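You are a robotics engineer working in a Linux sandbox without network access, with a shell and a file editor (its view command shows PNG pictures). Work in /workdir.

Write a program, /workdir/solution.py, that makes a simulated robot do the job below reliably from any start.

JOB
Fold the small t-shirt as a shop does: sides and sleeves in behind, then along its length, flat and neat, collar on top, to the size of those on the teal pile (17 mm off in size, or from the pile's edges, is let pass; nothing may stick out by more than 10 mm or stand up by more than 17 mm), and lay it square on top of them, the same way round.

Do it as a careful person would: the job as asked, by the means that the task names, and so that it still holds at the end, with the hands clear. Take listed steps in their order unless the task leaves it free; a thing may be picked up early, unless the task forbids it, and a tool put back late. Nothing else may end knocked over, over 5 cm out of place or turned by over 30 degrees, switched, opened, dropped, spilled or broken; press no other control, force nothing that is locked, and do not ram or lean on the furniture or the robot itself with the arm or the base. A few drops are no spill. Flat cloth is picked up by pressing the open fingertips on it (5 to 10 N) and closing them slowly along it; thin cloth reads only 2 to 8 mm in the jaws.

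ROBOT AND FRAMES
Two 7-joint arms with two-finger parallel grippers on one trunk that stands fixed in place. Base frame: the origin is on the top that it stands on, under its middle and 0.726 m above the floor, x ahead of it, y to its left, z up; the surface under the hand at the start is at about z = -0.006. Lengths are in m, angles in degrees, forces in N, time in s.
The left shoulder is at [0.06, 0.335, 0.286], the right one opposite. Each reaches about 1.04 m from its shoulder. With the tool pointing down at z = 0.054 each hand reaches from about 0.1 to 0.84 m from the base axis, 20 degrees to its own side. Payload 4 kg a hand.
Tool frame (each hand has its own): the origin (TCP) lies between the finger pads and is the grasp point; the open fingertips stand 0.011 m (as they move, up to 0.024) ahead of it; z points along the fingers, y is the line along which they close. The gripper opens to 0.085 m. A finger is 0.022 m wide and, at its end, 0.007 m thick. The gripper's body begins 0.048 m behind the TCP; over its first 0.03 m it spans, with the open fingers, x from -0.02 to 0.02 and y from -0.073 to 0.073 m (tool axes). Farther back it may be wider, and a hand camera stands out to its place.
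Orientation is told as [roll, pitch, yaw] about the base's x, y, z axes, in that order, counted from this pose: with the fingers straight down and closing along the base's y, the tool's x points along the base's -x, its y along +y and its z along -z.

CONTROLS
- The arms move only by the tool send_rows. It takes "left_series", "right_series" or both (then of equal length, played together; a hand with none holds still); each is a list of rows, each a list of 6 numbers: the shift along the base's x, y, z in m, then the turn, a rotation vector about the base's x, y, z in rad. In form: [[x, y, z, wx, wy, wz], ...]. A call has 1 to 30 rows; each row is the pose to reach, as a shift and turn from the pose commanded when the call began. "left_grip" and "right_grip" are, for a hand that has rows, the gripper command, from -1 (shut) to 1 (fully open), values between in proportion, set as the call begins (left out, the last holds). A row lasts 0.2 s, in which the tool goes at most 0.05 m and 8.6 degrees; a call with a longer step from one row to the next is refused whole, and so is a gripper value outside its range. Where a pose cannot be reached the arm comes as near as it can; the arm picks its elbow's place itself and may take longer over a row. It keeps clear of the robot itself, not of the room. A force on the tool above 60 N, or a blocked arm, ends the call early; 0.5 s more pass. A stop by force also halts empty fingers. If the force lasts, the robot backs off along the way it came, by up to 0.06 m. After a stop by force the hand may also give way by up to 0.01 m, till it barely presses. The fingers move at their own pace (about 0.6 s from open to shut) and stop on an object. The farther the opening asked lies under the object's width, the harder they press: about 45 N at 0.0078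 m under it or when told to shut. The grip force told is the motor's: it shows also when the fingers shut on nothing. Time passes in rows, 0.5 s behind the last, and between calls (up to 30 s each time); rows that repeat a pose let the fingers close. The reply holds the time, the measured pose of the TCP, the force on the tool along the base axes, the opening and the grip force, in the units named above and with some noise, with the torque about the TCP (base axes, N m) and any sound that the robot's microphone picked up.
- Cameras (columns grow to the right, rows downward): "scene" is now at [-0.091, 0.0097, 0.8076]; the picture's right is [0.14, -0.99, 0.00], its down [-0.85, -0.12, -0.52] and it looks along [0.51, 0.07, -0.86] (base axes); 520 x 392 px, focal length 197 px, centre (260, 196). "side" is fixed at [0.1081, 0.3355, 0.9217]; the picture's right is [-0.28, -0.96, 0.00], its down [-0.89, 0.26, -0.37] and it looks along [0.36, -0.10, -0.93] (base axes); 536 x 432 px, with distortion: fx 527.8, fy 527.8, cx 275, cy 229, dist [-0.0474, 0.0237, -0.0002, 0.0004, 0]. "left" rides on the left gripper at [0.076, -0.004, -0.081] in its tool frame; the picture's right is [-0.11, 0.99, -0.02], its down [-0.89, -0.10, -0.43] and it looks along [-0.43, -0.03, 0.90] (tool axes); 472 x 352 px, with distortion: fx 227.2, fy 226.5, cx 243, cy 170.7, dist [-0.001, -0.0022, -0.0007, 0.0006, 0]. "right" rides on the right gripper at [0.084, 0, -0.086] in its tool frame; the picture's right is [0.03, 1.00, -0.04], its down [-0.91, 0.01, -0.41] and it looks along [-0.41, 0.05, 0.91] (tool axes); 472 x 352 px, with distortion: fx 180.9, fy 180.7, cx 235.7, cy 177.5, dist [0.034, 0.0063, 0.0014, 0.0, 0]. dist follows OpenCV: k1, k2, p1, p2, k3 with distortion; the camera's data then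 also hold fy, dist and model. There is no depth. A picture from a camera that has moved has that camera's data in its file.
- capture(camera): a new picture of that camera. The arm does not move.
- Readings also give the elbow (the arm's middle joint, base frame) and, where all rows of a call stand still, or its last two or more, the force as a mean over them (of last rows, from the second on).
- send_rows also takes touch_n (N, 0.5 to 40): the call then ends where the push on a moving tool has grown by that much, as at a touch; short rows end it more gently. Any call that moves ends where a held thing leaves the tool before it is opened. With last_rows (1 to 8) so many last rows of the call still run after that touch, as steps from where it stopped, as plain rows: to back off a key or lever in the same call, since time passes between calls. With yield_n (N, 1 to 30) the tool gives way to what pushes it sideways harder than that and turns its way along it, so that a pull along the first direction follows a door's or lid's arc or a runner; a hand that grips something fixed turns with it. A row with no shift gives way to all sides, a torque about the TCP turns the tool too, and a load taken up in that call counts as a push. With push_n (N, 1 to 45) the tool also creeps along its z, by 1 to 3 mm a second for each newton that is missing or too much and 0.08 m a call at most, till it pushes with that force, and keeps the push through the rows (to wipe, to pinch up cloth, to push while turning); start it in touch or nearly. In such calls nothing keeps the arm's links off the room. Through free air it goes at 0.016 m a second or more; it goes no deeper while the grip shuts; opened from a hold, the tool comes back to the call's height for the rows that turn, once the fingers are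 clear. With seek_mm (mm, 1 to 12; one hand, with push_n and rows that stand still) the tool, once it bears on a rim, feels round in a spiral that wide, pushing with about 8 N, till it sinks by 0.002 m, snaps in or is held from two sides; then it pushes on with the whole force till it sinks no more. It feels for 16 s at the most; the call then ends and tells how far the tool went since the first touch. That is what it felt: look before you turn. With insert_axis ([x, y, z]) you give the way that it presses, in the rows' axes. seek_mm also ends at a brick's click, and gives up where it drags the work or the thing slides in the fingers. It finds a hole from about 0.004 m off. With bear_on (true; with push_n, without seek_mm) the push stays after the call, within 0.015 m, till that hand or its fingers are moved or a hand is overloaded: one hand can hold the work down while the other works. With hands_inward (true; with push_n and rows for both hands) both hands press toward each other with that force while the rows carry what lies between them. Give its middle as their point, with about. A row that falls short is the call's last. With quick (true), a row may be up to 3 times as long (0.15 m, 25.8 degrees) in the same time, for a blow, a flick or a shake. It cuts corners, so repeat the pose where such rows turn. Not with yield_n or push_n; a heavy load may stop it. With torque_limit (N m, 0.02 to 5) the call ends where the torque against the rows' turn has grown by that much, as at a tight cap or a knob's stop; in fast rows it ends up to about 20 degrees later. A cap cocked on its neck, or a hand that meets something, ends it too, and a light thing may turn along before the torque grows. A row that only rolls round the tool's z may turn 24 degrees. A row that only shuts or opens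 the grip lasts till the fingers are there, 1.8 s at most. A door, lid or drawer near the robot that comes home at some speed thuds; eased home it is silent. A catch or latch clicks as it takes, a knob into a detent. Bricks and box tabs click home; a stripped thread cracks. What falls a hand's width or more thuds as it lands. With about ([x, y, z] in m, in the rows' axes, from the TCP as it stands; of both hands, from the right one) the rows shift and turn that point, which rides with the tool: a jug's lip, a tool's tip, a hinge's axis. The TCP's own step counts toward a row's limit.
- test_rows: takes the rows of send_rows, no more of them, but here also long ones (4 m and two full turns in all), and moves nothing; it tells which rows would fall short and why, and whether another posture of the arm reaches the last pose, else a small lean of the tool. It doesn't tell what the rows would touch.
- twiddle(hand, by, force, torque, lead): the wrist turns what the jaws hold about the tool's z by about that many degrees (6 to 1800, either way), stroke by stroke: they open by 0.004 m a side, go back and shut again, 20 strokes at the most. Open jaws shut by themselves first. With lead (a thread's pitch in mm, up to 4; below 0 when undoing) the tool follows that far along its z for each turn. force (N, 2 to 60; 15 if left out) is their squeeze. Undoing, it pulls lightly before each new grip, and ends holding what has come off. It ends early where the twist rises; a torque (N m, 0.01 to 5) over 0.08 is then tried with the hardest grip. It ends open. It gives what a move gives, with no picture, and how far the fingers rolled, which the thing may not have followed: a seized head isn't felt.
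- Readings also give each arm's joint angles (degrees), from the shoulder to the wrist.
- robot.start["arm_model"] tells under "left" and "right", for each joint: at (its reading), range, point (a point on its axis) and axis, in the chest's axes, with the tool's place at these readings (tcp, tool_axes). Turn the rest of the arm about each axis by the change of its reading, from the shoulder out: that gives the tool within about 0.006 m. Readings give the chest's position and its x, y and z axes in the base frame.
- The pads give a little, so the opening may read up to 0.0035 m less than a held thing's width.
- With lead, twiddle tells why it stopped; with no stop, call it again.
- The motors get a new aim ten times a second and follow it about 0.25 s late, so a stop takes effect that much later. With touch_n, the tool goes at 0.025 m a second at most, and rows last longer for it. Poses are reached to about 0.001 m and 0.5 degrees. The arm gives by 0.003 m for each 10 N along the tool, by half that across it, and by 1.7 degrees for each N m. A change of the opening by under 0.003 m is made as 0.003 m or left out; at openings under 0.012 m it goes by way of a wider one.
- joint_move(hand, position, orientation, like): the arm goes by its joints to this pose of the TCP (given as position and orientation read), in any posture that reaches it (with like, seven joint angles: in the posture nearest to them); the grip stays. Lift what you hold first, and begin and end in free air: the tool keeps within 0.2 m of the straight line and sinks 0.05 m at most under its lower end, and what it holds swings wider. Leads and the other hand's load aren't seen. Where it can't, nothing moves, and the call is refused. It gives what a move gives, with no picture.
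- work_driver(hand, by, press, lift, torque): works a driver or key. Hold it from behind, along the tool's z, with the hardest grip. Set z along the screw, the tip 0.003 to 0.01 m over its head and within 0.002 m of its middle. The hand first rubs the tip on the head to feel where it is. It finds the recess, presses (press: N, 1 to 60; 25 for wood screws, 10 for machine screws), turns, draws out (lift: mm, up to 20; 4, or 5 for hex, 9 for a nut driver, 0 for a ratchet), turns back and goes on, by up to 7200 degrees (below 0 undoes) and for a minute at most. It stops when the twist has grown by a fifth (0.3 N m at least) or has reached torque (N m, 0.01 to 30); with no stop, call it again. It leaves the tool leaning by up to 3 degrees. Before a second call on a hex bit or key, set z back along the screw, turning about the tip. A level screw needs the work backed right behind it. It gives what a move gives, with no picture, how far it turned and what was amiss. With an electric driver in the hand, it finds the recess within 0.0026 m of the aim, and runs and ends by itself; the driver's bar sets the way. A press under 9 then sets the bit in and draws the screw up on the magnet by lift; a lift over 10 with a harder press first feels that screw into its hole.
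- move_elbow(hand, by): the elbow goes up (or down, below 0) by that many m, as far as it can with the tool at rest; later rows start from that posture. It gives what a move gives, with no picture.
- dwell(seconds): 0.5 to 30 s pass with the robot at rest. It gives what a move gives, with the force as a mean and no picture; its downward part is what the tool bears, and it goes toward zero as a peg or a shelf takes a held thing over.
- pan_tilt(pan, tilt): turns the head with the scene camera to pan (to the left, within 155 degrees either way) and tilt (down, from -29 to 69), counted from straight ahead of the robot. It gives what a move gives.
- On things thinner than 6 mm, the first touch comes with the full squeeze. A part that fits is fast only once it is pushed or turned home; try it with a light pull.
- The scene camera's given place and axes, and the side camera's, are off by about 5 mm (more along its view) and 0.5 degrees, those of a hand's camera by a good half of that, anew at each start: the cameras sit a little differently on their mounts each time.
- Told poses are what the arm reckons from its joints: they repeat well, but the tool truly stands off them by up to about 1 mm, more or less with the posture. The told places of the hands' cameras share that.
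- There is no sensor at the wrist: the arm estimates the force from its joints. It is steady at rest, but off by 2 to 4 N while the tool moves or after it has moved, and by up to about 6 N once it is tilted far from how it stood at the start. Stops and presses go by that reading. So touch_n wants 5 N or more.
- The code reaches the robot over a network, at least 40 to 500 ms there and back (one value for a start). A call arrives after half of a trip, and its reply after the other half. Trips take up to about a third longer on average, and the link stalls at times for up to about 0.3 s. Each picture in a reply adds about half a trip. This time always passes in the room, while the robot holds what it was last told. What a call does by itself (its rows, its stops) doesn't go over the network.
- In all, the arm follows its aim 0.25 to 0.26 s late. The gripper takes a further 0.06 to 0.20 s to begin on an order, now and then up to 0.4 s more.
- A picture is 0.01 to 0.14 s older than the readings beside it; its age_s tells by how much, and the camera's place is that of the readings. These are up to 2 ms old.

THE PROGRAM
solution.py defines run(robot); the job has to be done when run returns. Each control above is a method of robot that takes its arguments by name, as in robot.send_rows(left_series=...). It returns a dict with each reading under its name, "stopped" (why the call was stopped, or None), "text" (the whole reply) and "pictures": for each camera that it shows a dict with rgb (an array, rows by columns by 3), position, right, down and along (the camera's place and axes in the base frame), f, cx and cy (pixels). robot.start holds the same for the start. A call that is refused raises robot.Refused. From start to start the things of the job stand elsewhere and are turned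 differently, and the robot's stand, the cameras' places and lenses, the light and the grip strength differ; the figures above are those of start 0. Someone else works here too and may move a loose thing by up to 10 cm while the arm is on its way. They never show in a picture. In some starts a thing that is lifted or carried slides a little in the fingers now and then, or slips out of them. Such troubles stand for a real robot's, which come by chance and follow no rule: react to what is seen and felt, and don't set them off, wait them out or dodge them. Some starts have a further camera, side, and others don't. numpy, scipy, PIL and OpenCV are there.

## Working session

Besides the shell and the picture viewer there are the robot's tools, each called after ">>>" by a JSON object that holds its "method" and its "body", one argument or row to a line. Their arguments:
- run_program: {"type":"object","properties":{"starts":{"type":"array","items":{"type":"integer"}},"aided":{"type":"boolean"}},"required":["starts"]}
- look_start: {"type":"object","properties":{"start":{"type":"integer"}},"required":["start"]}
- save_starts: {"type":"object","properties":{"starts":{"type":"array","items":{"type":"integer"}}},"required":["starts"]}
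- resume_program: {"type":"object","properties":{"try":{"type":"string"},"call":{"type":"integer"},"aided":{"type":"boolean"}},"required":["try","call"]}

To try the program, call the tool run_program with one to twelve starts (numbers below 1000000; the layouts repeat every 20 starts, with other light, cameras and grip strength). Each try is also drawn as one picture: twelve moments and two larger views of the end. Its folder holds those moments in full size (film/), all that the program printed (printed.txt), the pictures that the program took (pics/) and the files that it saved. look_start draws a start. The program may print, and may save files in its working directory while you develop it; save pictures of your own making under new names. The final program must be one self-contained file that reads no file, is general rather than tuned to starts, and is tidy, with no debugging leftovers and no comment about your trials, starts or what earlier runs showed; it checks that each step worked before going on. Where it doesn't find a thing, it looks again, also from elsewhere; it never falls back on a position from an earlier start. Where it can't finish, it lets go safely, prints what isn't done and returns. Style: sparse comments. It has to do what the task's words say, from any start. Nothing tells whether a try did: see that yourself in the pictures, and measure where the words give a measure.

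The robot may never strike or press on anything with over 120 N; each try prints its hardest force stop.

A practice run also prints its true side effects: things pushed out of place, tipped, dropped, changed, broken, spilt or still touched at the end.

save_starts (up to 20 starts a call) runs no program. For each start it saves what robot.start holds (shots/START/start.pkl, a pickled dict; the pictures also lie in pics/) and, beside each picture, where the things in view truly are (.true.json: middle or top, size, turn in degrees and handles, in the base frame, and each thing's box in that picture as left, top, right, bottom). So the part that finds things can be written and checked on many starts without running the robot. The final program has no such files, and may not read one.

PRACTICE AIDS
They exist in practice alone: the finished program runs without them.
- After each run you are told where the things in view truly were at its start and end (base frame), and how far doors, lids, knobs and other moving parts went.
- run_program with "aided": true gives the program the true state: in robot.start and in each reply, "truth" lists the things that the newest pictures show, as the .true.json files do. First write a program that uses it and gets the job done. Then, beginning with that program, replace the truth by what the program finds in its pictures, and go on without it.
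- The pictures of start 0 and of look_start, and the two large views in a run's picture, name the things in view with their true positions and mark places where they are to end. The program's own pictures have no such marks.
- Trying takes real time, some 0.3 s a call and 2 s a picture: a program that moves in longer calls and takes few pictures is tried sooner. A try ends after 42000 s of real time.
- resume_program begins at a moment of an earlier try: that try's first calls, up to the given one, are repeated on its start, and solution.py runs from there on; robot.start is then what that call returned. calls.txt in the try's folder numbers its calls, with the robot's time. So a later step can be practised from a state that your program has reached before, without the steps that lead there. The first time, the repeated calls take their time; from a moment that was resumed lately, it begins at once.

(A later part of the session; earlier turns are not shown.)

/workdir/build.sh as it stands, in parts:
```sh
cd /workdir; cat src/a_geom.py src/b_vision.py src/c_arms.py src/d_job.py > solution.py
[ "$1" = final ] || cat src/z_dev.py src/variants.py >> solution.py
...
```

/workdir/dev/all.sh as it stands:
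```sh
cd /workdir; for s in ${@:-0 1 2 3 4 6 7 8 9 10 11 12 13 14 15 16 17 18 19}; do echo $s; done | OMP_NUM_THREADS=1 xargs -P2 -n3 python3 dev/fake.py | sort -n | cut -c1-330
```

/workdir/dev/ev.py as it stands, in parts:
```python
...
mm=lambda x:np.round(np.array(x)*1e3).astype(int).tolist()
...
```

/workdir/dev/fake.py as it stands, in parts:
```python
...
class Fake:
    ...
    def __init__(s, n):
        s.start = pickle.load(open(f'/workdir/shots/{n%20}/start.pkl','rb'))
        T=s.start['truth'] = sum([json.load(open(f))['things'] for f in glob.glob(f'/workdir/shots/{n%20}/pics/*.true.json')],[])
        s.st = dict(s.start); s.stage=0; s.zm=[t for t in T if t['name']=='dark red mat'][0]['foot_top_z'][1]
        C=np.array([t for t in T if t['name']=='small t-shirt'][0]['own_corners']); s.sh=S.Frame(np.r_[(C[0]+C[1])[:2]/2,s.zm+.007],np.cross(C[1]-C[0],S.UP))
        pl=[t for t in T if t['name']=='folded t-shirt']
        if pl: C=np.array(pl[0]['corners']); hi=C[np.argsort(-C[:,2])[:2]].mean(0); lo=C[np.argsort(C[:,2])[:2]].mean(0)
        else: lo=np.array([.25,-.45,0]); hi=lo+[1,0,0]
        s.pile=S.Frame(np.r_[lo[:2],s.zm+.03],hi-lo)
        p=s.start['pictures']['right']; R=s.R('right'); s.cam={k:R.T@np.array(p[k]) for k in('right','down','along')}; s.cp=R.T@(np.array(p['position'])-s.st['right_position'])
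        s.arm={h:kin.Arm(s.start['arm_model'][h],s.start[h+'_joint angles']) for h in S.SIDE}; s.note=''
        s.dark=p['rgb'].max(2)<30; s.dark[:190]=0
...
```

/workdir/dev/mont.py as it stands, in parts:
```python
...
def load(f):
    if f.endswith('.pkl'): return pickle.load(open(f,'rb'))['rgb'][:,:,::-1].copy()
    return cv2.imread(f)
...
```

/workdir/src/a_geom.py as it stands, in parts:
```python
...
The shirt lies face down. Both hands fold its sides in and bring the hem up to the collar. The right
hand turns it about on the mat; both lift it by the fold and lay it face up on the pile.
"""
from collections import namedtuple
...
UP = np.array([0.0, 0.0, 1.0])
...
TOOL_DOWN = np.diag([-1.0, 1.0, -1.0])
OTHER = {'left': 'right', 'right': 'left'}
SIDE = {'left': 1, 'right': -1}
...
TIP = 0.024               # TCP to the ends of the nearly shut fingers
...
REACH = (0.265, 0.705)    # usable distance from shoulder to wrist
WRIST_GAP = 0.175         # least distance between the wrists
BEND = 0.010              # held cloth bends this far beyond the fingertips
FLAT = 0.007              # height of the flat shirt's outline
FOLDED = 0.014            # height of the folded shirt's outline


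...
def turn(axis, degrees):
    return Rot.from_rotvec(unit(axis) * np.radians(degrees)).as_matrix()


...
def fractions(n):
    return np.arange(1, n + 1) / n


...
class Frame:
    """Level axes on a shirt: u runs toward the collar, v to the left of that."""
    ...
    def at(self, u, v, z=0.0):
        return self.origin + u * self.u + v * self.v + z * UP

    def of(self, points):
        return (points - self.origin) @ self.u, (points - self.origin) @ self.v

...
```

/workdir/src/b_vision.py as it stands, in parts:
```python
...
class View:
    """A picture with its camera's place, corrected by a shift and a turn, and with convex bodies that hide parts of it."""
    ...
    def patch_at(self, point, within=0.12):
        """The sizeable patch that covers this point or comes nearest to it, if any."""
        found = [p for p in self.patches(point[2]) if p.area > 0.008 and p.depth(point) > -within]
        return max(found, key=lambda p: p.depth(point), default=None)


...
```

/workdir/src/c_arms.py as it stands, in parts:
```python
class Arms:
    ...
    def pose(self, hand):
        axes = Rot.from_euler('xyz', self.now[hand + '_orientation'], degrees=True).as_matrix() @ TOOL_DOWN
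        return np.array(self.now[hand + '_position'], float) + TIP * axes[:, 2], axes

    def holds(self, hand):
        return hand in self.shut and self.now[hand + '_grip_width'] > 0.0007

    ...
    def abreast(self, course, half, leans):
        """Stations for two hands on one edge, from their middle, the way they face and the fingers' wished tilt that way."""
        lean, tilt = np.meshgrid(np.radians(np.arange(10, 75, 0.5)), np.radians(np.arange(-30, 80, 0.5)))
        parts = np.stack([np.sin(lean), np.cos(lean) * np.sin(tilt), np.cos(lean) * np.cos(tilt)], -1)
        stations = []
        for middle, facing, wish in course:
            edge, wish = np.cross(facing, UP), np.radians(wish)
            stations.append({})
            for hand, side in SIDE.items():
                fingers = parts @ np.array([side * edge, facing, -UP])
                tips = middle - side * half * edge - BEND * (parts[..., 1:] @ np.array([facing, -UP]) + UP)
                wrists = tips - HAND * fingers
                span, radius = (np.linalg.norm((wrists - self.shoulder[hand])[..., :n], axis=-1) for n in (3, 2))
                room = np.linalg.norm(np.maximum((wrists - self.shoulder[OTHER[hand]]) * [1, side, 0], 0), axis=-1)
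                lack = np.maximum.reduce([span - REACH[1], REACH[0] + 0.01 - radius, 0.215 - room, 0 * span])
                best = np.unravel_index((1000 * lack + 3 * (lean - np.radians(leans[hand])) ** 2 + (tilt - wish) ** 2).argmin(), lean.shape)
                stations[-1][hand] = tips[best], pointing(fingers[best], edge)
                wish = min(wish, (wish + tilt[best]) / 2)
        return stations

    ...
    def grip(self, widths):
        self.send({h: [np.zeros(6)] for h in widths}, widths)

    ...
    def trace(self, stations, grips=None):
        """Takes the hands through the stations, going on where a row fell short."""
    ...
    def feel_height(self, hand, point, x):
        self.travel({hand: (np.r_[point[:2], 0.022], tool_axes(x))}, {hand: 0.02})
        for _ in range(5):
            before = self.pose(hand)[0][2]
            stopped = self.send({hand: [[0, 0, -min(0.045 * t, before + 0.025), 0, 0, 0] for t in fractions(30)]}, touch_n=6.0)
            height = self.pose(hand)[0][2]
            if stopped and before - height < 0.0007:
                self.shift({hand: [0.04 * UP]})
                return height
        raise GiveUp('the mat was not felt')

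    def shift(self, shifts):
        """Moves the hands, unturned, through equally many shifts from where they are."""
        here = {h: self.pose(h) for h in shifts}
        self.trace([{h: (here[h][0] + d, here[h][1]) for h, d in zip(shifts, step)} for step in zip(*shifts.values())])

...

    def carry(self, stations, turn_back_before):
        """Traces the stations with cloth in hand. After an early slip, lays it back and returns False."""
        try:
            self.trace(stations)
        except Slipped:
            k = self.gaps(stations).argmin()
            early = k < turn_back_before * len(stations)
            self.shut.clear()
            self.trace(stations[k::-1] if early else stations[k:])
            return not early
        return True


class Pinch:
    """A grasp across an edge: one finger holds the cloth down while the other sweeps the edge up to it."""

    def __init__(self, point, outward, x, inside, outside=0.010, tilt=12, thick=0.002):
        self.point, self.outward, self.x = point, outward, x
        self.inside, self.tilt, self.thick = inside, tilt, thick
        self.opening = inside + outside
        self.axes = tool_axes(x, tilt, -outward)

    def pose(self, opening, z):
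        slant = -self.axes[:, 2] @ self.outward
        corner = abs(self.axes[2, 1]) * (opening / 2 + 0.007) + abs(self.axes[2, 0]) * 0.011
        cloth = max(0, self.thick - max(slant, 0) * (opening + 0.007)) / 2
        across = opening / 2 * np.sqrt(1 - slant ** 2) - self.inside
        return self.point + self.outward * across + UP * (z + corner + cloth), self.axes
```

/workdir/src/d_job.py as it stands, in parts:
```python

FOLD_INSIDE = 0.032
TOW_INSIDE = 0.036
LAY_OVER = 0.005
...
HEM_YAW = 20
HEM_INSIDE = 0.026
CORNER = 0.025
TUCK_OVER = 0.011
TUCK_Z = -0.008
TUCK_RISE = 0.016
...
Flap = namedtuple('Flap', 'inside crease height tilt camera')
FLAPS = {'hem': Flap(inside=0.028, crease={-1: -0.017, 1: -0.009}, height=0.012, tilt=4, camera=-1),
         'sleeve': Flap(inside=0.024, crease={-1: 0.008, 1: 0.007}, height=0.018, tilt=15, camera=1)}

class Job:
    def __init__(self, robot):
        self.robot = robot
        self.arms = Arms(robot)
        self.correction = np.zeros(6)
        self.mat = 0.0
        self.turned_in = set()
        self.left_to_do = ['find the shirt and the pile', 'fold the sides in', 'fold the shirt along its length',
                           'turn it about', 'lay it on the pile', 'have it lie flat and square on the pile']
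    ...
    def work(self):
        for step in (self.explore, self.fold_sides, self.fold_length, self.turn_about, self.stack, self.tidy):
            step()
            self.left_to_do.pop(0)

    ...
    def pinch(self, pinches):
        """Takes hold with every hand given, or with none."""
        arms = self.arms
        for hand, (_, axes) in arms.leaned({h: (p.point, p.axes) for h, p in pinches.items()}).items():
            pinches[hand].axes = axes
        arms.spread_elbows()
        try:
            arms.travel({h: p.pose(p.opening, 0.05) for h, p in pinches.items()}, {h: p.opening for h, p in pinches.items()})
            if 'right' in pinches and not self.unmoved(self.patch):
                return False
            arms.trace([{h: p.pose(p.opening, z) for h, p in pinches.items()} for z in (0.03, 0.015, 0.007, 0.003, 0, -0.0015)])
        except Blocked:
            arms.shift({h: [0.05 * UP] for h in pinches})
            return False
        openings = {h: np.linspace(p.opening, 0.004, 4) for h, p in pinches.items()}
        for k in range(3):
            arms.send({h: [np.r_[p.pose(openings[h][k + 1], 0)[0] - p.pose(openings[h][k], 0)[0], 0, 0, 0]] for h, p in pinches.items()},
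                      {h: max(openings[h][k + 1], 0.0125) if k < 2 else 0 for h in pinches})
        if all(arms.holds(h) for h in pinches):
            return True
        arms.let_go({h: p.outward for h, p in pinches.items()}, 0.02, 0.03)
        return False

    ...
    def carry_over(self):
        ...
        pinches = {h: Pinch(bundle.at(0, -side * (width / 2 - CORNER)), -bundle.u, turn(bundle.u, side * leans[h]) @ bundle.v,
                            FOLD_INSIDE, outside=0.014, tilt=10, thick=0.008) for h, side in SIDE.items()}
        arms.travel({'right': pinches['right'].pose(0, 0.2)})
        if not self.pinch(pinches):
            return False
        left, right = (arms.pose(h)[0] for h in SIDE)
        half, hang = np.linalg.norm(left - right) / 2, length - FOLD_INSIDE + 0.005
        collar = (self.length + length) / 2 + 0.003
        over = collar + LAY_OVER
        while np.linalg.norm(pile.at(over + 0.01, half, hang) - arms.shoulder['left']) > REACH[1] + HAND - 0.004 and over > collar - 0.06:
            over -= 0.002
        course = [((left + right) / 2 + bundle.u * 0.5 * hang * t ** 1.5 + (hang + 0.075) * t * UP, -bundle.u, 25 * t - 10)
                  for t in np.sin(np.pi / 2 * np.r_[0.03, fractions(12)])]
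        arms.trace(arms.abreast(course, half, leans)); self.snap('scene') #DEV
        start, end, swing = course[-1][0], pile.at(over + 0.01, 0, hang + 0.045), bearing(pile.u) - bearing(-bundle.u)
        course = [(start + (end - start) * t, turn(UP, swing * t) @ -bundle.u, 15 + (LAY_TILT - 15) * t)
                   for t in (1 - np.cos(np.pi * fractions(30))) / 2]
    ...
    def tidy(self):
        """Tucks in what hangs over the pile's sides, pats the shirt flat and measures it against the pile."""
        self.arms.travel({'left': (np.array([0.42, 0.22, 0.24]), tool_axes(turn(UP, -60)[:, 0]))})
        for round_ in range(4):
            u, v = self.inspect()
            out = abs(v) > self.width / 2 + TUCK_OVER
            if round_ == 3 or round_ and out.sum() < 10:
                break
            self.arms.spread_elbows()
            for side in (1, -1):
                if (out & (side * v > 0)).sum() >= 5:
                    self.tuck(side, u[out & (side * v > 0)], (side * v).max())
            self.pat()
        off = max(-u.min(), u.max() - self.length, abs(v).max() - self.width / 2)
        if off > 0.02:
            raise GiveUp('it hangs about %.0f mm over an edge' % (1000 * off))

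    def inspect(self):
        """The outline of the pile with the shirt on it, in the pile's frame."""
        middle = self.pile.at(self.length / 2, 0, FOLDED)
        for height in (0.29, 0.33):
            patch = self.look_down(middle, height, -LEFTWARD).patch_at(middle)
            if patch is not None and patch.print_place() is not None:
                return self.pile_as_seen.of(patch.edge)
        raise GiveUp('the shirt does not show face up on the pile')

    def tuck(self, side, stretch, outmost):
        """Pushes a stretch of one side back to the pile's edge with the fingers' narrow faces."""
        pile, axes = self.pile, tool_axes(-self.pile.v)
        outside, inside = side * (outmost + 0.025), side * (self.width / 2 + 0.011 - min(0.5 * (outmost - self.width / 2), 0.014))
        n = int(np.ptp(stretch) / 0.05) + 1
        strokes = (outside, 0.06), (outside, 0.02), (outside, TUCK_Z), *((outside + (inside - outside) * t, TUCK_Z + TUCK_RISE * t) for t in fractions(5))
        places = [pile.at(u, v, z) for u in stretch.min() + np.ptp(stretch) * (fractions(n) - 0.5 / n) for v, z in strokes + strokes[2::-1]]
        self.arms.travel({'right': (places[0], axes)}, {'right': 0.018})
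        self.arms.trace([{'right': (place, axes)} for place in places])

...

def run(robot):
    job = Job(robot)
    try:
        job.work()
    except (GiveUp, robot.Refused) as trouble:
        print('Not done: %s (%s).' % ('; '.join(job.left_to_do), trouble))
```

```bash
cd /workdir && python3 - <<'E'
import re
p='src/c_arms.py'; s=open(p).read()
s=s.replace("""                lack = np.maximum.reduce([span - REACH[1], REACH[0] + 0.01 - radius, 0.215 - room, 0 * span])
""","""                cameras = tips - 0.124 * fingers + 0.085 * (edge - side * parts[..., :1] * fingers) / np.cos(lean)[..., None]
                camera_room = np.linalg.norm((cameras - self.shoulder[OTHER[hand]])[..., :2], axis=-1)
                lack = np.maximum.reduce([span - REACH[1], REACH[0] + 0.01 - radius, 0.215 - room, 0.14 - camera_room, 0 * span])
""")
old=s[s.index("    def shift(self, shifts):"):s.index("    def carry(self")]
new='''    def rise(self, hands, by):
        self.trace([{h: (self.pose(h)[0] + by * UP, self.pose(h)[1]) for h in hands}])

    def let_go(self, ways, width, wipe):
        """Opens a little and strokes the pinched edge out flat, as far as there is room, before rising."""
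        self.grip({h: width for h in ways})
        here = {h: self.pose(h) for h in ways}

        def stroke(*steps):
            self.trace([{h: (tip + ways[h] * wipe * t + z * UP, axes) for h, (tip, axes) in here.items()} for t, z in steps])

        try:
            stroke((0.3, 0), (0.65, 0.002), (1, 0.008), (1, 0.04), (1, 0.08))
        except Blocked:
            stroke((0, 0.04), (-2, 0.08))

'''
s=s.replace(old,new).replace("self.shift({hand: [0.04 * UP]})","self.rise([hand], 0.04)")
open(p,'w').write(s)
p='src/d_job.py'; s=open(p).read()
s=s.replace("arms.shift({h: [0.05 * UP] for h in pinches})","arms.rise(pinches, 0.05)")
s=s.replace("crease={-1: -0.017, 1: -0.009}","crease={-1: -0.021, 1: -0.009}").replace("TUCK_OVER = 0.011","TUCK_OVER = 0.013")
s=s.replace("""        for round_ in range(4):
            u, v = self.inspect()
            out = abs(v) > self.width / 2 + TUCK_OVER
            if round_ == 3 or""","""        for round_ in range(3):
            u, v = self.inspect()
            out = abs(v) > self.width / 2 + TUCK_OVER
            if round_ == 2 or""").replace("middle = self.pile.at(self.length / 2, 0, FOLDED)","middle = self.pile.at(self.length / 2, 0, 0.02)")
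open(p,'w').write(s)
E
grep -n "shift(" src/*.py; sh build.sh; sh dev/all.sh 1 19 0 4; grep carry_over /tmp/start1/log.txt | tail -8 | cut -c1-220; cat dev/sk.py dev/cr.py dev/ti.py
```

```text
0 203 5 ["80 tidy/inspect/look_down/look ['JUMP 31']"]
1 207 5 ["82 tidy/inspect/look_down/look ['JUMP 30']"]
4 208 5 []
19 212 5 ["81 tidy/inspect/look_down/look ['JUMP 41']"]
[76] t=161.2 stack/carry_over/carry/trace r p=[0.4718, -0.5187, 0.295] o=[-30.6, -10.4, 96.0] F=[0, 0, 0] w=0.003 g=40 q=[-18, 12, 31, 106, -43, 60, -17] 
[77] SNAP scene stack/carry_over [0.395, 0.033, 0.002] 0.007
[78] t=167.4 stack/carry_over/carry/trace l p=[0.273, -0.377, 0.0683] o=[-2.7, 23.0, 88.9] F=[0, 0, 0] w=0.003 g=40 q=[49, 69, -56, 64, 63, 50, -14] 
[78] t=167.4 stack/carry_over/carry/trace r p=[0.2651, -0.5185, 0.069] o=[-16.3, -11.5, 93.3] F=[0, 0, 0] w=0.003 g=40 q=[-40, 29, 32, 137, -59, 41, 35] 
[79] t=168.4 stack/carry_over/let_go/grip l p=[0.273, -0.377, 0.0683] o=[-2.7, 23.0, 88.9] F=[0, 0, 0] w=0.032 g=0 q=[49, 69, -56, 64, 63, 50, -14] 
[79] t=168.4 stack/carry_over/let_go/grip r p=[0.2651, -0.5185, 0.069] o=[-16.3, -11.5, 93.3] F=[0, 0, 0] w=0.032 g=0 q=[-40, 29, 32, 137, -59, 41, 35] 
[80] t=170.2 stack/carry_over/let_go/stroke/trace l p=[0.252, -0.3766, 0.1482] o=[-0.3, 24.0, 88.9] F=[0, 0, 0] w=0.032 g=0 q=[49, 64, -61, 62, 58, 57, -11] 
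[80] t=170.2 stack/carry_over/let_go/stroke/trace r p=[0.2431, -0.5185, 0.149] o=[-16.3, -11.5, 93.3] F=[0, 0, 0] w=0.032 g=0 q=[-34, 14, 42, 133, -37, 51, 15] 
src=open('/workdir/dev/ev.py').read(); exec(src[:src.index('cols=[]')])
def tips(log,n):
    P={}
    for l in log:
        m=re.match(r'\[(\d+)\] t=\S+ \S+ (\w) p=(\[.*?\]) o=(\[.*?\])',l)
        if m and int(m.group(1))<n: P[m.group(2)]=np.array(eval(m.group(3)))+TIP*(Rot.from_euler('xyz',eval(m.group(4)),degrees=True).as_matrix()@TOOL_DOWN)[:,2]
    return P['l'],P['r']
if __name__=='__main__':
  for d in sorted(sum([glob.glob(f'/workdir/runs/{r}_start*') for r in sys.argv[1].split(',')],[])):
    log=open(d+'/log.txt').read().split('\n')
    for f in sorted(glob.glob(d+'/c[0-9]*.pkl')):
        s=pickle.load(open(f,'rb')); n=int(f[-7:-4])
        if s[0]['rgb'].shape[1]==520 and 'stack' in s[3] and s[2]:
            l,r=tips(log,n); F=Frame((l+r)/2,np.cross(l-r,UP)); t=[t for t in s[2] if t['name']=='small t-shirt'][0]
            g=lambda p:mm(np.r_[F.of(np.array(p)),p[2]-F.origin[2]])
            print(d[14:],n,'c',g(t['centre']),'neck',g(t['neck']),'hem',[g(p) for p in t['own_corners'][:2]],'top',mm(t['top_z']-F.origin[2]))
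src=open('/workdir/dev/ev.py').read(); exec(src[:src.index('cols=[]')])
for d in sorted(sum([glob.glob(f'/workdir/runs/{r}_start*') for r in sys.argv[1].split(',')],[])):
    J=pickle.load(open(d+'/job.pk','rb')); S=[pickle.load(open(f,'rb')) for f in sorted(glob.glob(d+'/c[0-9]*.pkl'))]
    sv=[s for s in S if 'survey' in s[3]]
    T=lambda s:[t for t in s[2] if t['name']=='small t-shirt'][0]
    C=np.array(T(sv[0])['own_corners']); sh=Frame(np.r_[(C[0]+C[1])[:2]/2,J['mat']],np.cross(C[1]-C[0],UP)); my=Frame(*J['shirt'][1:])
    u,v=sh.of(View(sv[-1][0],sv[-1][1]).patch_at(sh.at(.2,0,FLAT)).edge)
    w=lambda a,s:np.median(s*v[(abs(u-a)<.015)&(s*v>.03)])
    C=np.array(sh.of(np.array(T(sv[-1])['own_corners']))).T
    print(d[14:],'yaw',round(bearing(sh.u)),'myv',mm(sh.of(my.origin)[1]),'R',mm([w(a,-1) for a in(.03,.22,.38)]),'L',mm([w(a,1) for a in(.03,.22,.38)]),'hemR,hemL,slL,slR',mm(C))
src=open('/workdir/dev/ev.py').read(); exec(src[:src.index('cols=[]')])
rows=[]
for r in sys.argv[1:]:
    d='/workdir/runs/'+r; J=pickle.load(open(d+'/job.pk','rb')); pile=Frame(*J['pile'][1:]); S=[pickle.load(open(f,'rb')) for f in sorted(glob.glob(d+'/c[0-9]*.pkl'))]
    for s in [s for s in S if 'inspect' in s[3]]:
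        v=View(s[0],s[1]); u,w=pile.of(v.patch_at(pile.at(.1,0,FOLDED)).edge); t=[t for t in s[2] or [] if t['name']=='small t-shirt']
        print(r,mm([u.min(),u.max(),w.min(),w.max()]),*[mm(np.array(pile.of(np.array(x['corners']+x['own_corners'][:2]))).T) for x in t]); im=warp(v,grid(pile,(-.045,.26),FOLDED,.13)[0]); im[::4,[int((.13-.09)/RES),int((.13+.09)/RES)]]=(255,0,0); rows.append(im)
cv2.imwrite('/workdir/b.png',np.hstack(rows)[:,:,::-1])
```

```bash
cd /workdir && python3 - <<'E'
import pickle,glob,numpy as np
R={}
for f in sorted(glob.glob('runs/01[1-9]_start*/job.pk')+glob.glob('runs/00[89]_start*/job.pk')):
    J=pickle.load(open(f,'rb')); n=int(f.split('start')[1].split('/')[0])
    if 'pile' in J: R[n]=(np.round(J['pile'][1],3).tolist(),round(np.degrees(np.arctan2(J['pile'][2][1],J['pile'][2][0]))), np.round(J['shirt'][1],3).tolist(),round(np.degrees(np.arctan2(J['shirt'][2][1],J['shirt'][2][0]))))
for n in sorted(R,key=lambda n:(n%20,n)): print(n,R[n])
pickle.dump({n%20:R[n] for n in R},open('dev/piles.pk','wb'))
E
python3 - <<'E'
p='/workdir/dev/fake.py'; s=open(p).read()
s=s.replace("        s.pile=S.Frame(","        K=pickle.load(open('/workdir/dev/piles.pk','rb'))\n        if n%20 in K: lo=np.array(K[n%20][0]); hi=lo+S.turn(S.UP,K[n%20][1])[:,0]\n        if n>=20: g=np.random.default_rng(n); d=np.r_[g.uniform(-.02,.02,2),0]; hi=lo+d+S.turn(S.UP,g.uniform(-5,5))@(hi-lo); lo=lo+d\n        s.pile=S.Frame(")
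open(p,'w').write(s)
E
sh dev/all.sh 1 21 41 61; grep carry_over /tmp/start1/log.txt | tail -6 | cut -c1-220
```

```text
0 ([0.293, -0.378, 0.026], 15, [0.208, 0.037, -0.002], 17)
1 ([0.172, -0.409, 0.03], -4, [0.158, 0.033, -0.001], 0)
21 ([0.172, -0.411, 0.027], -4, [0.163, 0.029, -0.001], 0)
2 ([0.363, -0.285, 0.028], -29, [0.192, 0.119, 0.001], 9)
3 ([0.382, -0.516, 0.026], 30, [0.244, -0.041, -0.004], 7)
23 ([0.385, -0.52, 0.025], 30, [0.246, -0.04, -0.004], 7)
4 ([0.29, -0.398, 0.025], -7, [0.184, -0.024, -0.004], 7)
84 ([0.29, -0.4, 0.025], -7, [0.185, -0.022, -0.003], 7)
5 ([0.382, -0.543, 0.031], 86, [0.191, 0.045, 0.002], 4)
25 ([0.382, -0.543, 0.029], 86, [0.192, 0.046, 0.002], 4)
6 ([0.206, -0.512, 0.024], -3, [0.2, -0.109, -0.003], 2)
26 ([0.206, -0.51, 0.028], -3, [0.199, -0.11, -0.003], 2)
7 ([0.558, 0.04, -0.004], -169, [0.215, -0.026, -0.004], 10)
27 ([0.309, -0.524, 0.021], 27, [0.214, -0.026, -0.005], 11)
28 ([0.382, -0.395, 0.026], -15, [0.201, 0.003, 0.001], 5)
9 ([0.329, -0.435, 0.029], -25, [0.208, -0.059, 0.0], 8)
10 ([0.379, -0.495, 0.029], -26, [0.246, -0.15, 0.001], 15)
11 ([0.32, -0.337, 0.027], 0, [0.231, 0.09, -0.002], -3)
32 ([0.37, -0.416, 0.028], -11, [0.242, -0.001, -0.001], 0)
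13 ([0.209, -0.39, 0.03], -11, [0.22, 0.001, 0.004], 2)
14 ([0.41, -0.315, 0.028], 11, [0.182, 0.047, -0.001], 12)
15 ([0.456, -0.496, 0.034], 62, [0.198, 0.017, 0.003], 9)
35 ([0.455, -0.497, 0.031], 61, [0.199, 0.017, 0.003], 9)
16 ([0.45, -0.349, 0.024], -62, [0.24, -0.063, -0.004], 9)
17 ([0.331, -0.387, 0.032], -59, [0.176, -0.0, 0.002], -5)
37 ([0.331, -0.383, 0.03], -59, [0.179, -0.0, 0.002], -5)
18 ([0.175, -0.47, 0.036], 4, [0.185, -0.017, 0.003], 0)
19 ([0.204, -0.458, 0.031], 20, [0.223, -0.015, 0.004], 3)
39 ([0.204, -0.457, 0.033], 20, [0.222, -0.014, 0.003], 3)
1 200 5 []
21 200 5 []
41 200 5 []
61 200 5 []
[74] t=164.0 stack/carry_over/carry/trace l p=[0.2013, -0.3377, 0.0653] o=[0.0, 30.5, 86.2] F=[0, 0, 0] w=0.003 g=40 q=[46, 62, -51, 87, 72, 31, -32] 
[74] t=164.0 stack/carry_over/carry/trace r p=[0.1899, -0.4847, 0.0679] o=[-3.2, -20.0, 87.3] F=[0, 0, 0] w=0.003 g=40 q=[-41, 30, 36, 137, -39, 44, 17] 
[75] t=165.0 stack/carry_over/let_go/grip l p=[0.2013, -0.3377, 0.0653] o=[0.0, 30.5, 86.2] F=[0, 0, 0] w=0.032 g=0 q=[46, 62, -51, 87, 72, 31, -32] 
[75] t=165.0 stack/carry_over/let_go/grip r p=[0.1899, -0.4847, 0.0679] o=[-3.2, -20.0, 87.3] F=[0, 0, 0] w=0.032 g=0 q=[-41, 30, 36, 137, -39, 44, 17] 
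[76] t=166.8 stack/carry_over/let_go/stroke/trace l p=[0.1798, -0.3359, 0.1451] o=[0.9, 31.6, 86.2] F=[0, 0, 0] w=0.032 g=0 q=[45, 56, -59, 86, 65, 38, -28] 
[76] t=166.8 stack/carry_over/let_go/stroke/trace r p=[0.1679, -0.4832, 0.1479] o=[-3.2, -20.0, 87.3] F=[0, 0, 0] w=0.032 g=0 q=[-34, 15, 46, 134, -22, 57, 3] 
```

```bash
cd /workdir && python3 dev/ev.py 019 | grep -v NOTE | cut -c1-260; python3 dev/sk.py 019; python3 dev/cr.py 019
```

```text
== 21 {} T 186 pinches 5
    <run_path>.Blocked: an arm cannot get there
== 25 {} T 296 pinches 5
   pile [179, 218, 27] bundle [183, 223] tops [28, 39] over f/c/l/r [8, 3, 10, 2] duck [85, 11] H50/98 [23, 28]
   true c [97, 6] corners [[4, 95], [2, -82], [204, 99], [198, -87]] neck [210, 2] hem [[210, 76], [202, -34]] top/mean [28, 12] pile c [[108, 0]]
== 27 {} T 240 pinches 5
   pile [180, 219, 26] bundle [182, 218] tops [27, 41] over f/c/l/r [9, 8, -4, 8] duck [82, 4] H50/98 [24, 29]
   true c [93, -1] corners [[8, 90], [-4, -86], [211, 72], [192, -95]] neck [208, -10] hem [[202, 29], [199, -32]] top/mean [32, 14] pile c [[104, 1]]
== 28 {} T 254 pinches 5
   pile [180, 219, 25] bundle [171, 218] tops [29, 35] over f/c/l/r [2, 19, 1, 10] duck [92, -6] H50/98 [23, 29]
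   true c [107, 0] corners [[12, 82], [3, -79], [212, 88], [213, -92]] neck [220, -12] hem [[218, 63], [203, -40]] top/mean [31, 13] pile c [[106, 2]]
== 32 {} T 201 pinches 5
   pile [180, 218, 29] bundle [180, 215] tops [25, 44] over f/c/l/r [5, 10, -1, 5] duck [85, 2] H50/98 [28, 33]
   true c [99, -1] corners [[7, 84], [1, -85], [204, 96], [198, -91]] neck [212, -2] hem [[215, 39], [202, -41]] top/mean [33, 14] pile c [[108, 1]]
== 39 {} T 235 pinches 5
   pile [179, 218, 30] bundle [171, 215] tops [23, 41] over f/c/l/r [4, 10, 8, 9] duck [93, -1] H50/98 [23, 34]
   true c [103, 1] corners [[9, 81], [4, -76], [207, 89], [206, -89]] neck [212, -10] hem [[197, 65], [192, -46]] top/mean [31, 12] pile c [[108, 2]]
== 84 {} T 243 pinches 5
   pile [180, 219, 28] bundle [176, 210] tops [30, 34] over f/c/l/r [9, 2, 7, 4] duck [82, 11] H50/98 [24, 33]
   true c [95, 2] corners [[0, 80], [6, -78], [190, 94], [190, -85]] neck [206, 14] hem [[193, 28], [181, -24]] top/mean [33, 12] pile c [[107, 0]]
019_start21 73 c [-3, 1, -76] neck [12, -1, -186] hem [[-18, 27, -197], [-2, -26, -191]] top 23
019_start21 75 c [2, 1, -76] neck [19, -1, -184] hem [[-9, 27, -198], [3, -29, -193]] top 23
019_start25 74 c [0, -1, -78] neck [16, -6, -188] hem [[-9, 40, -205], [-2, -28, -187]] top 24
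019_start25 76 c [-2, 1, -79] neck [12, -4, -189] hem [[-10, 61, -204], [-2, -30, -189]] top 23
019_start27 73 c [-4, -2, -71] neck [9, -10, -182] hem [[-15, 24, -193], [-1, -33, -178]] top 28
019_start27 75 c [1, -2, -71] neck [20, -9, -180] hem [[-5, 19, -194], [9, -37, -179]] top 26
019_start28 72 c [-1, -1, -85] neck [25, -6, -197] hem [[-4, 46, -200], [-6, -31, -191]] top 23
019_start28 74 c [5, 0, -85] neck [33, -6, -194] hem [[7, 51, -206], [-1, -34, -192]] top 21
019_start32 73 c [2, -1, -77] neck [20, -3, -191] hem [[1, 36, -197], [7, -30, -186]] top 25
019_start32 75 c [4, -2, -78] neck [23, -3, -188] hem [[5, 30, -200], [9, -34, -186]] top 23
019_start39 74 c [0, -1, -83] neck [16, -4, -195] hem [[-4, 41, -199], [-7, -38, -195]] top 23
019_start39 76 c [0, -1, -84] neck [19, -6, -196] hem [[-6, 51, -203], [-8, -37, -195]] top 22
019_start84 75 c [-3, 0, -76] neck [3, 8, -187] hem [[-16, 15, -185], [-10, -27, -192]] top 25
019_start84 77 c [1, -1, -77] neck [17, 7, -186] hem [[-8, 16, -188], [-3, -30, -194]] top 23
019_start21 yaw 0 myv -4 R [90, 86, 86] L [80, 87, 86] hemR,hemL,slL,slR [[2, -19], [4, 8], [344, -54], [331, 50]]
019_start25 yaw 3 myv -1 R [84, 85, 87] L [91, 95, 93] hemR,hemL,slL,slR [[3, -13], [5, 22], [340, -36], [337, 49]]
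019_start27 yaw 10 myv -1 R [87, 85, 85] L [83, 90, 91] hemR,hemL,slL,slR [[1, -19], [7, 6], [344, -50], [330, 56]]
019_start28 yaw 5 myv -3 R [87, 85, 82] L [76, 83, 83] hemR,hemL,slL,slR [[-1, -15], [5, -1], [342, -61], [327, 46]]
019_start32 yaw 0 myv -2 R [85, 84, 85] L [83, 89, 89] hemR,hemL,slL,slR [[2, -13], [3, 14], [344, -55], [335, 69]]
019_start39 yaw 2 myv -3 R [90, 87, 86] L [78, 83, 86] hemR,hemL,slL,slR [[8, -29], [4, 1], [344, -55], [335, 45]]
019_start84 yaw 7 myv -1 R [81, 84, 89] L [80, 84, 97] hemR,hemL,slL,slR [[5, -13], [3, 5], [351, -38], [342, 52]]
```

View /workdir/a.png

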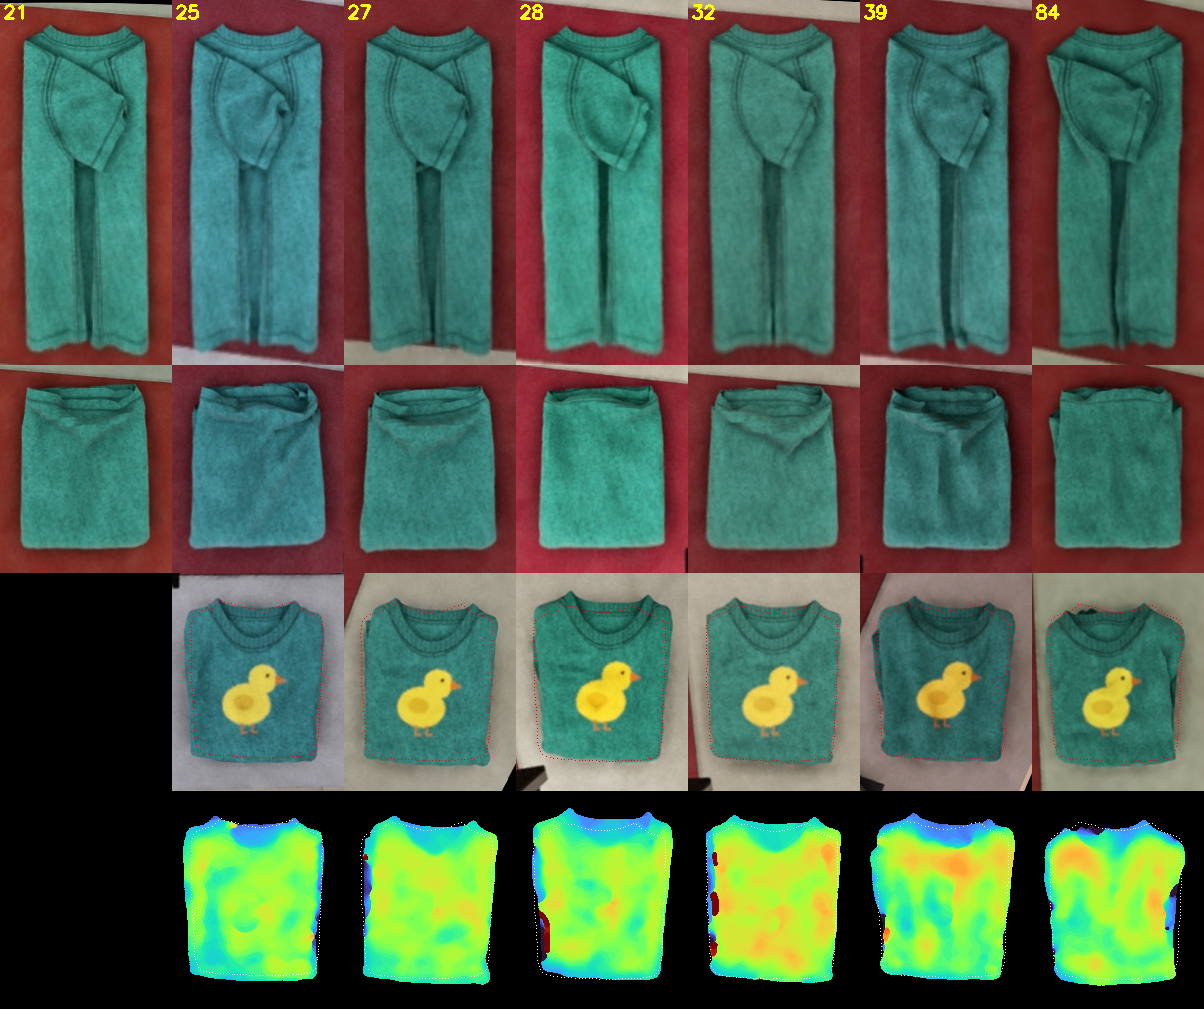

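```bash
cd /workdir && python3 - <<'E'
src=open('/workdir/dev/ev.py').read(); exec(src[:src.index('cols=[]')])
for d in sorted(glob.glob('/workdir/runs/01[569]_start*')):
    J=pickle.load(open(d+'/job.pk','rb')); S=[pickle.load(open(f,'rb')) for f in sorted(glob.glob(d+'/c[0-9]*.pkl'))]
    sv=[s for s in S if 'survey' in s[3]]
    T=lambda s:[t for t in s[2] if t['name']=='small t-shirt'][0]
    C=np.array(T(sv[0])['own_corners']); sh=Frame(np.r_[(C[0]+C[1])[:2]/2,J['mat']],np.cross(C[1]-C[0],UP))
    out=[]
    L=open(d+'/log.txt').read().split('\n')
    for i,l in enumerate(L):
        m=re.match(r'\[(\d+)\] t=\S+ (\S+) (\w) p=(\[.*?\]) o=(\[.*?\]) F=(\[.*?\]) w=(\S+) g=(\S+)',l)
        if m and 'turn_in' in m.group(2) and float(m.group(8))>3:
            tip=np.array(eval(m.group(4)))+TIP*(Rot.from_euler('xyz',eval(m.group(5)),degrees=True).as_matrix()@TOOL_DOWN)[:,2]
            if sh.of(tip)[0]>.2: out.append((mm(sh.of(tip)),round(float(m.group(7))*1e3,1)))
    u,v=sh.of(View(sv[-1][0],sv[-1][1]).patch_at(sh.at(.2,0,FLAT)).edge)
    print(d[14:],mm(np.array(sh.of(C)).T[2:]),out,mm([v[u>.3].min(),v[u>.3].max()]),mm(np.array(sh.of(np.array(T(sv[-1])['own_corners']))).T[2:]))
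E
```

```text
015_start0 [[346, 253], [346, -252]] [([341, -228], 3.6), ([339, 32], 3.6), ([338, 228], 2.9), ([341, -34], 2.9)] [-83, 82] [[344, -62], [325, 42]]
015_start11 [[347, 252], [346, -253]] [([340, -229], 4.4), ([339, 32], 4.4), ([338, 229], 3.2), ([340, -34], 3.2)] [-87, 95] [[344, -46], [329, 39]]
015_start14 [[346, 253], [347, -253]] [([339, -230], 4.0), ([338, 33], 4.0), ([342, 227], 3.2), ([341, -37], 3.2)] [-88, 78] [[342, -56], [330, 51]]
015_start15 [[346, 254], [347, -252]] [([341, -226], 2.0), ([339, 35], 1.5), ([334, 232], 3.6), ([337, -38], 2.4)] [-84, 91] [[342, -55], [326, 55]]
015_start16 [[346, 253], [347, -251]] [([341, -228], 4.4), ([340, 33], 4.4), ([337, 229], 4.4), ([338, -34], 4.4)] [-87, 92] [[344, -49], [335, 50]]
015_start2 [[346, 252], [346, -253]] [([339, -229], 4.8), ([335, 33], 4.8), ([339, 227], 4.8), ([343, -31], 4.4)] [-84, 86] [[341, -60], [328, 72]]
016_start1 [[347, 252], [346, -252]] [] [-259, 260] [[347, 252], [346, -252]]
016_start17 [[347, 252], [346, -253]] [([339, -230], 2.7), ([338, 34], 2.7), ([341, 228], 3.2), ([341, -33], 3.2)] [-81, 91] [[342, -54], [338, 67]]
016_start19 [[345, 253], [347, -251]] [([343, -226], 3.6), ([340, 31], 3.3), ([334, 230], 5.0), ([336, -34], 5.0)] [-88, 92] [[344, -50], [332, 43]]
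016_start23 [[347, 253], [346, -252]] [([337, -232], 3.6), ([337, 35], 2.3), ([340, 229], 4.9), ([341, -35], 4.9)] [-89, 92] [[347, -50], [330, 46]]
016_start35 [[346, 254], [347, -252]] [([342, -227], 4.7), ([340, 228], 2.5), ([341, -33], 2.5)] [-88, 90] [[346, -41], [331, 59]]
016_start5 [[346, 253], [347, -252]] [([338, -230], 4.4), ([337, 34], 4.0), ([342, 224], 2.7), ([342, -32], 1.6)] [-83, 86] [[340, -46], [330, 57]]
016_start6 [[346, 252], [346, -253]] [([337, -230], 2.3), ([336, 32], 2.3), ([339, 227], 3.2), ([340, -33], 3.2)] [-83, 90] [[342, -57], [327, 60]]
019_start21 [[347, 252], [346, -252]] [([343, -229], 4.4), ([340, 30], 4.4), ([339, 226], 3.2), ([340, -35], 3.2)] [-87, 87] [[344, -54], [331, 50]]
019_start25 [[346, 252], [347, -252]] [([341, -227], 3.2), ([339, 31], 2.9), ([340, 227], 1.9), ([343, -32], 1.9)] [-89, 95] [[340, -36], [337, 49]]
019_start27 [[347, 252], [346, -252]] [([339, -227], 2.6), ([337, 31], 2.6), ([336, 228], 4.5), ([338, -31], 4.5)] [-87, 92] [[344, -50], [330, 56]]
019_start28 [[346, 252], [346, -253]] [([337, -228], 4.3), ([335, 29], 4.1), ([336, 226], 1.9), ([339, -33], 1.9)] [-84, 84] [[342, -61], [327, 46]]
019_start32 [[345, 253], [347, -251]] [([341, -230], 4.1), ([339, 32], 4.1), ([337, 229], 4.4), ([337, -35], 4.4)] [-86, 91] [[344, -55], [335, 69]]
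019_start39 [[345, 253], [347, -251]] [([341, -227], 3.1), ([339, 32], 3.1), ([339, 230], 4.7), ([341, -33], 3.1)] [-87, 86] [[344, -55], [335, 45]]
019_start84 [[346, 252], [346, -252]] [([335, -229], 4.7), ([334, 34], 4.7), ([338, 230], 2.7), ([340, -31], 2.7)] [-89, 100] [[351, -38], [342, 52]]
```

```bash
cd /workdir && python3 - <<'E'
p='src/a_geom.py'; s=open(p).read()
s=s.replace('''hand turns it about on the mat; both lift it by the fold and lay it face up on the pile.
''','''hand turns it about on the mat, both lift it by the fold and lay it face up on the pile, and the
right hand neatens it there.
''')
s=s.replace('''BEND = 0.010              # held cloth bends this far beyond the fingertips
FLAT = 0.007              # height of the flat shirt's outline
FOLDED = 0.014            # height of the folded shirt's outline
''','''LEANS = {'left': 17, 'right': 12}    # outward, when the hands work side by side

FLAT = 0.007              # height of the flat shirt's outline
FOLDED = 0.014            # height of the folded shirt's outline
BEND = 0.010              # held cloth bends this far beyond the fingertips
HEM_BITE = 0.026          # how far inside its edge the hem is taken
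HEM_YAW = 20              # the hem's corners are taken this much askew
HEM_SHORT = 0.017         # the hem is let go this far before the collar
FOLD_BITE = 0.032         # how far inside its edge the fold is taken
LAY_TILT = 30             # of the fingers, while the shirt is laid down
OVERHANG = 0.013          # cloth this far over the pile's side is tucked in

# For each part of a side: the bite, the crease's offset on either side, the height and tilt at
# which it is let go, and the way along the shirt that the hand's camera faces.
Flap = namedtuple('Flap', 'inside crease height tilt camera')
FLAPS = {'hem': Flap(inside=0.028, crease={-1: -0.021, 1: -0.009}, height=0.012, tilt=4, camera=-1),
         'sleeve': Flap(inside=0.024, crease={-1: 0.008, 1: 0.007}, height=0.018, tilt=15, camera=1)}
''')
open(p,'w').write(s)

p='src/d_job.py'; s=open(p).read()
s='\n\n'+s[s.index('class Job:'):]
s=s.replace('FOLD_INSIDE','FOLD_BITE').replace('HEM_INSIDE','HEM_BITE').replace('TOW_INSIDE','FOLD_BITE + 0.004').replace('collar + LAY_OVER','collar + 0.005').replace('LAY_END','0.019').replace('CORNER','0.025')
s=s.replace("""        strokes = (outside, 0.06), (outside, 0.02), (outside, TUCK_Z), *((outside + (inside - outside) * t, TUCK_Z + TUCK_RISE * t) for t in fractions(5))
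""","""        strokes = (outside, 0.06), (outside, 0.02), *np.linspace((outside, -0.008), (inside, 0.008), 6)
""")
s=s[:s.index('def run(robot):')]+'''def run(robot):
    job = Job(robot)
    try:
        job.work()
    except Exception as trouble:
        print('Not done: %s (%s).' % ('; '.join(job.left_to_do), trouble))
        job.arms.withdraw(job.mat + 0.06)
'''
open(p,'w').write(s)

p='src/c_arms.py'; s=open(p).read()
s=s.replace('''        return True


class Pinch''','''        return True

    def withdraw(self, floor):
        """Brings what the fingers hold down to a height, opens them and lifts the hands clear."""
        held = [h for h in SIDE if self.holds(h)]
        if held:
            with suppress(GiveUp, self.robot.Refused):
                self.rise(held, min(floor - min(self.pose(h)[0][2] for h in held), 0))
        self.grip({h: 0.04 for h in SIDE})
        for hand in SIDE:
            with suppress(GiveUp, self.robot.Refused):
                self.rise([hand], max(floor + 0.1 - self.pose(hand)[0][2], 0))


class Pinch''')
open(p,'w').write(s)
E
sh build.sh; sh dev/all.sh 0 1 2 3 4 6 8 9 10 11 12 13 14 15 16 17 18 19
```

```text
0 176 5 ["80 tidy/inspect/look_down/look ['JUMP 31']"]
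FAILED ['have it lie flat and square on the pile'] NameError("name 'TUCK_OVER' is not defined")
FAILED ['have it lie flat and square on the pile'] NameError("name 'TUCK_OVER' is not defined")
FAILED ['have it lie flat and square on the pile'] NameError("name 'TUCK_OVER' is not defined")
FAILED ['have it lie flat and square on the pile'] NameError("name 'TUCK_OVER' is not defined")
FAILED ['have it lie flat and square on the pile'] NameError("name 'TUCK_OVER' is not defined")
FAILED ['have it lie flat and square on the pile'] NameError("name 'TUCK_OVER' is not defined")
FAILED ['have it lie flat and square on the pile'] NameError("name 'TUCK_OVER' is not defined")
FAILED ['have it lie flat and square on the pile'] NameError("name 'TUCK_OVER' is not defined")
FAILED ['have it lie flat and square on the pile'] NameError("name 'TUCK_OVER' is not defined")
FAILED ['have it lie flat and square on the pile'] NameError("name 'TUCK_OVER' is not defined")
FAILED ['have it lie flat and square on the pile'] NameError("name 'TUCK_OVER' is not defined")
FAILED ['have it lie flat and square on the pile'] NameError("name 'TUCK_OVER' is not defined")
FAILED ['have it lie flat and square on the pile'] NameError("name 'TUCK_OVER' is not defined")
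FAILED ['have it lie flat and square on the pile'] NameError("name 'TUCK_OVER' is not defined")
FAILED ['have it lie flat and square on the pile'] NameError("name 'TUCK_OVER' is not defined")
FAILED ['have it lie flat and square on the pile'] NameError("name 'TUCK_OVER' is not defined")
FAILED ['have it lie flat and square on the pile'] NameError("name 'TUCK_OVER' is not defined")
FAILED ['have it lie flat and square on the pile'] NameError("name 'TUCK_OVER' is not defined")
1 173 5 []
2 183 5 ["34 fold_sides/turn_in/pinch ['GAP 9']", "36 fold_sides/turn_in/pinch ['GAP 5']", "37 fold_sides/turn_in/pinch ['GAP 9']", "38 fold_sides/turn_in/pinch ['GAP 12']", "39 fold_sides/turn_in/pinch ['GAP 16']", "40 fold_sides/turn_in/carry ['GAP 16']"]
3 178 5 []
4 179 5 []
6 186 5 ["57 turn_about ['JUMP 30']", "81 tidy/inspect/look_down/look ['JUMP 42']"]
8 172 5 []
9 180 5 []
10 179 5 ["18 fold_sides/turn_in/pinch ['GAP 12']", "20 fold_sides/turn_in/pinch ['GAP 17']", "24 fold_sides/turn_in/carry ['GAP 15']"]
11 178 5 ["40 fold_sides/survey/look ['GAP 14']"]
12 177 5 ["37 fold_sides/survey/look ['GAP 17']", "80 tidy/inspect/look_down/look ['JUMP 29']"]
13 176 5 []
14 176 5 []
15 181 5 []
16 177 5 []
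17 187 5 []
18 177 5 ["79 tidy/inspect/look_down/look ['JUMP 37']"]
19 181 5 ["81 tidy/inspect/look_down/look ['JUMP 39']"]
```

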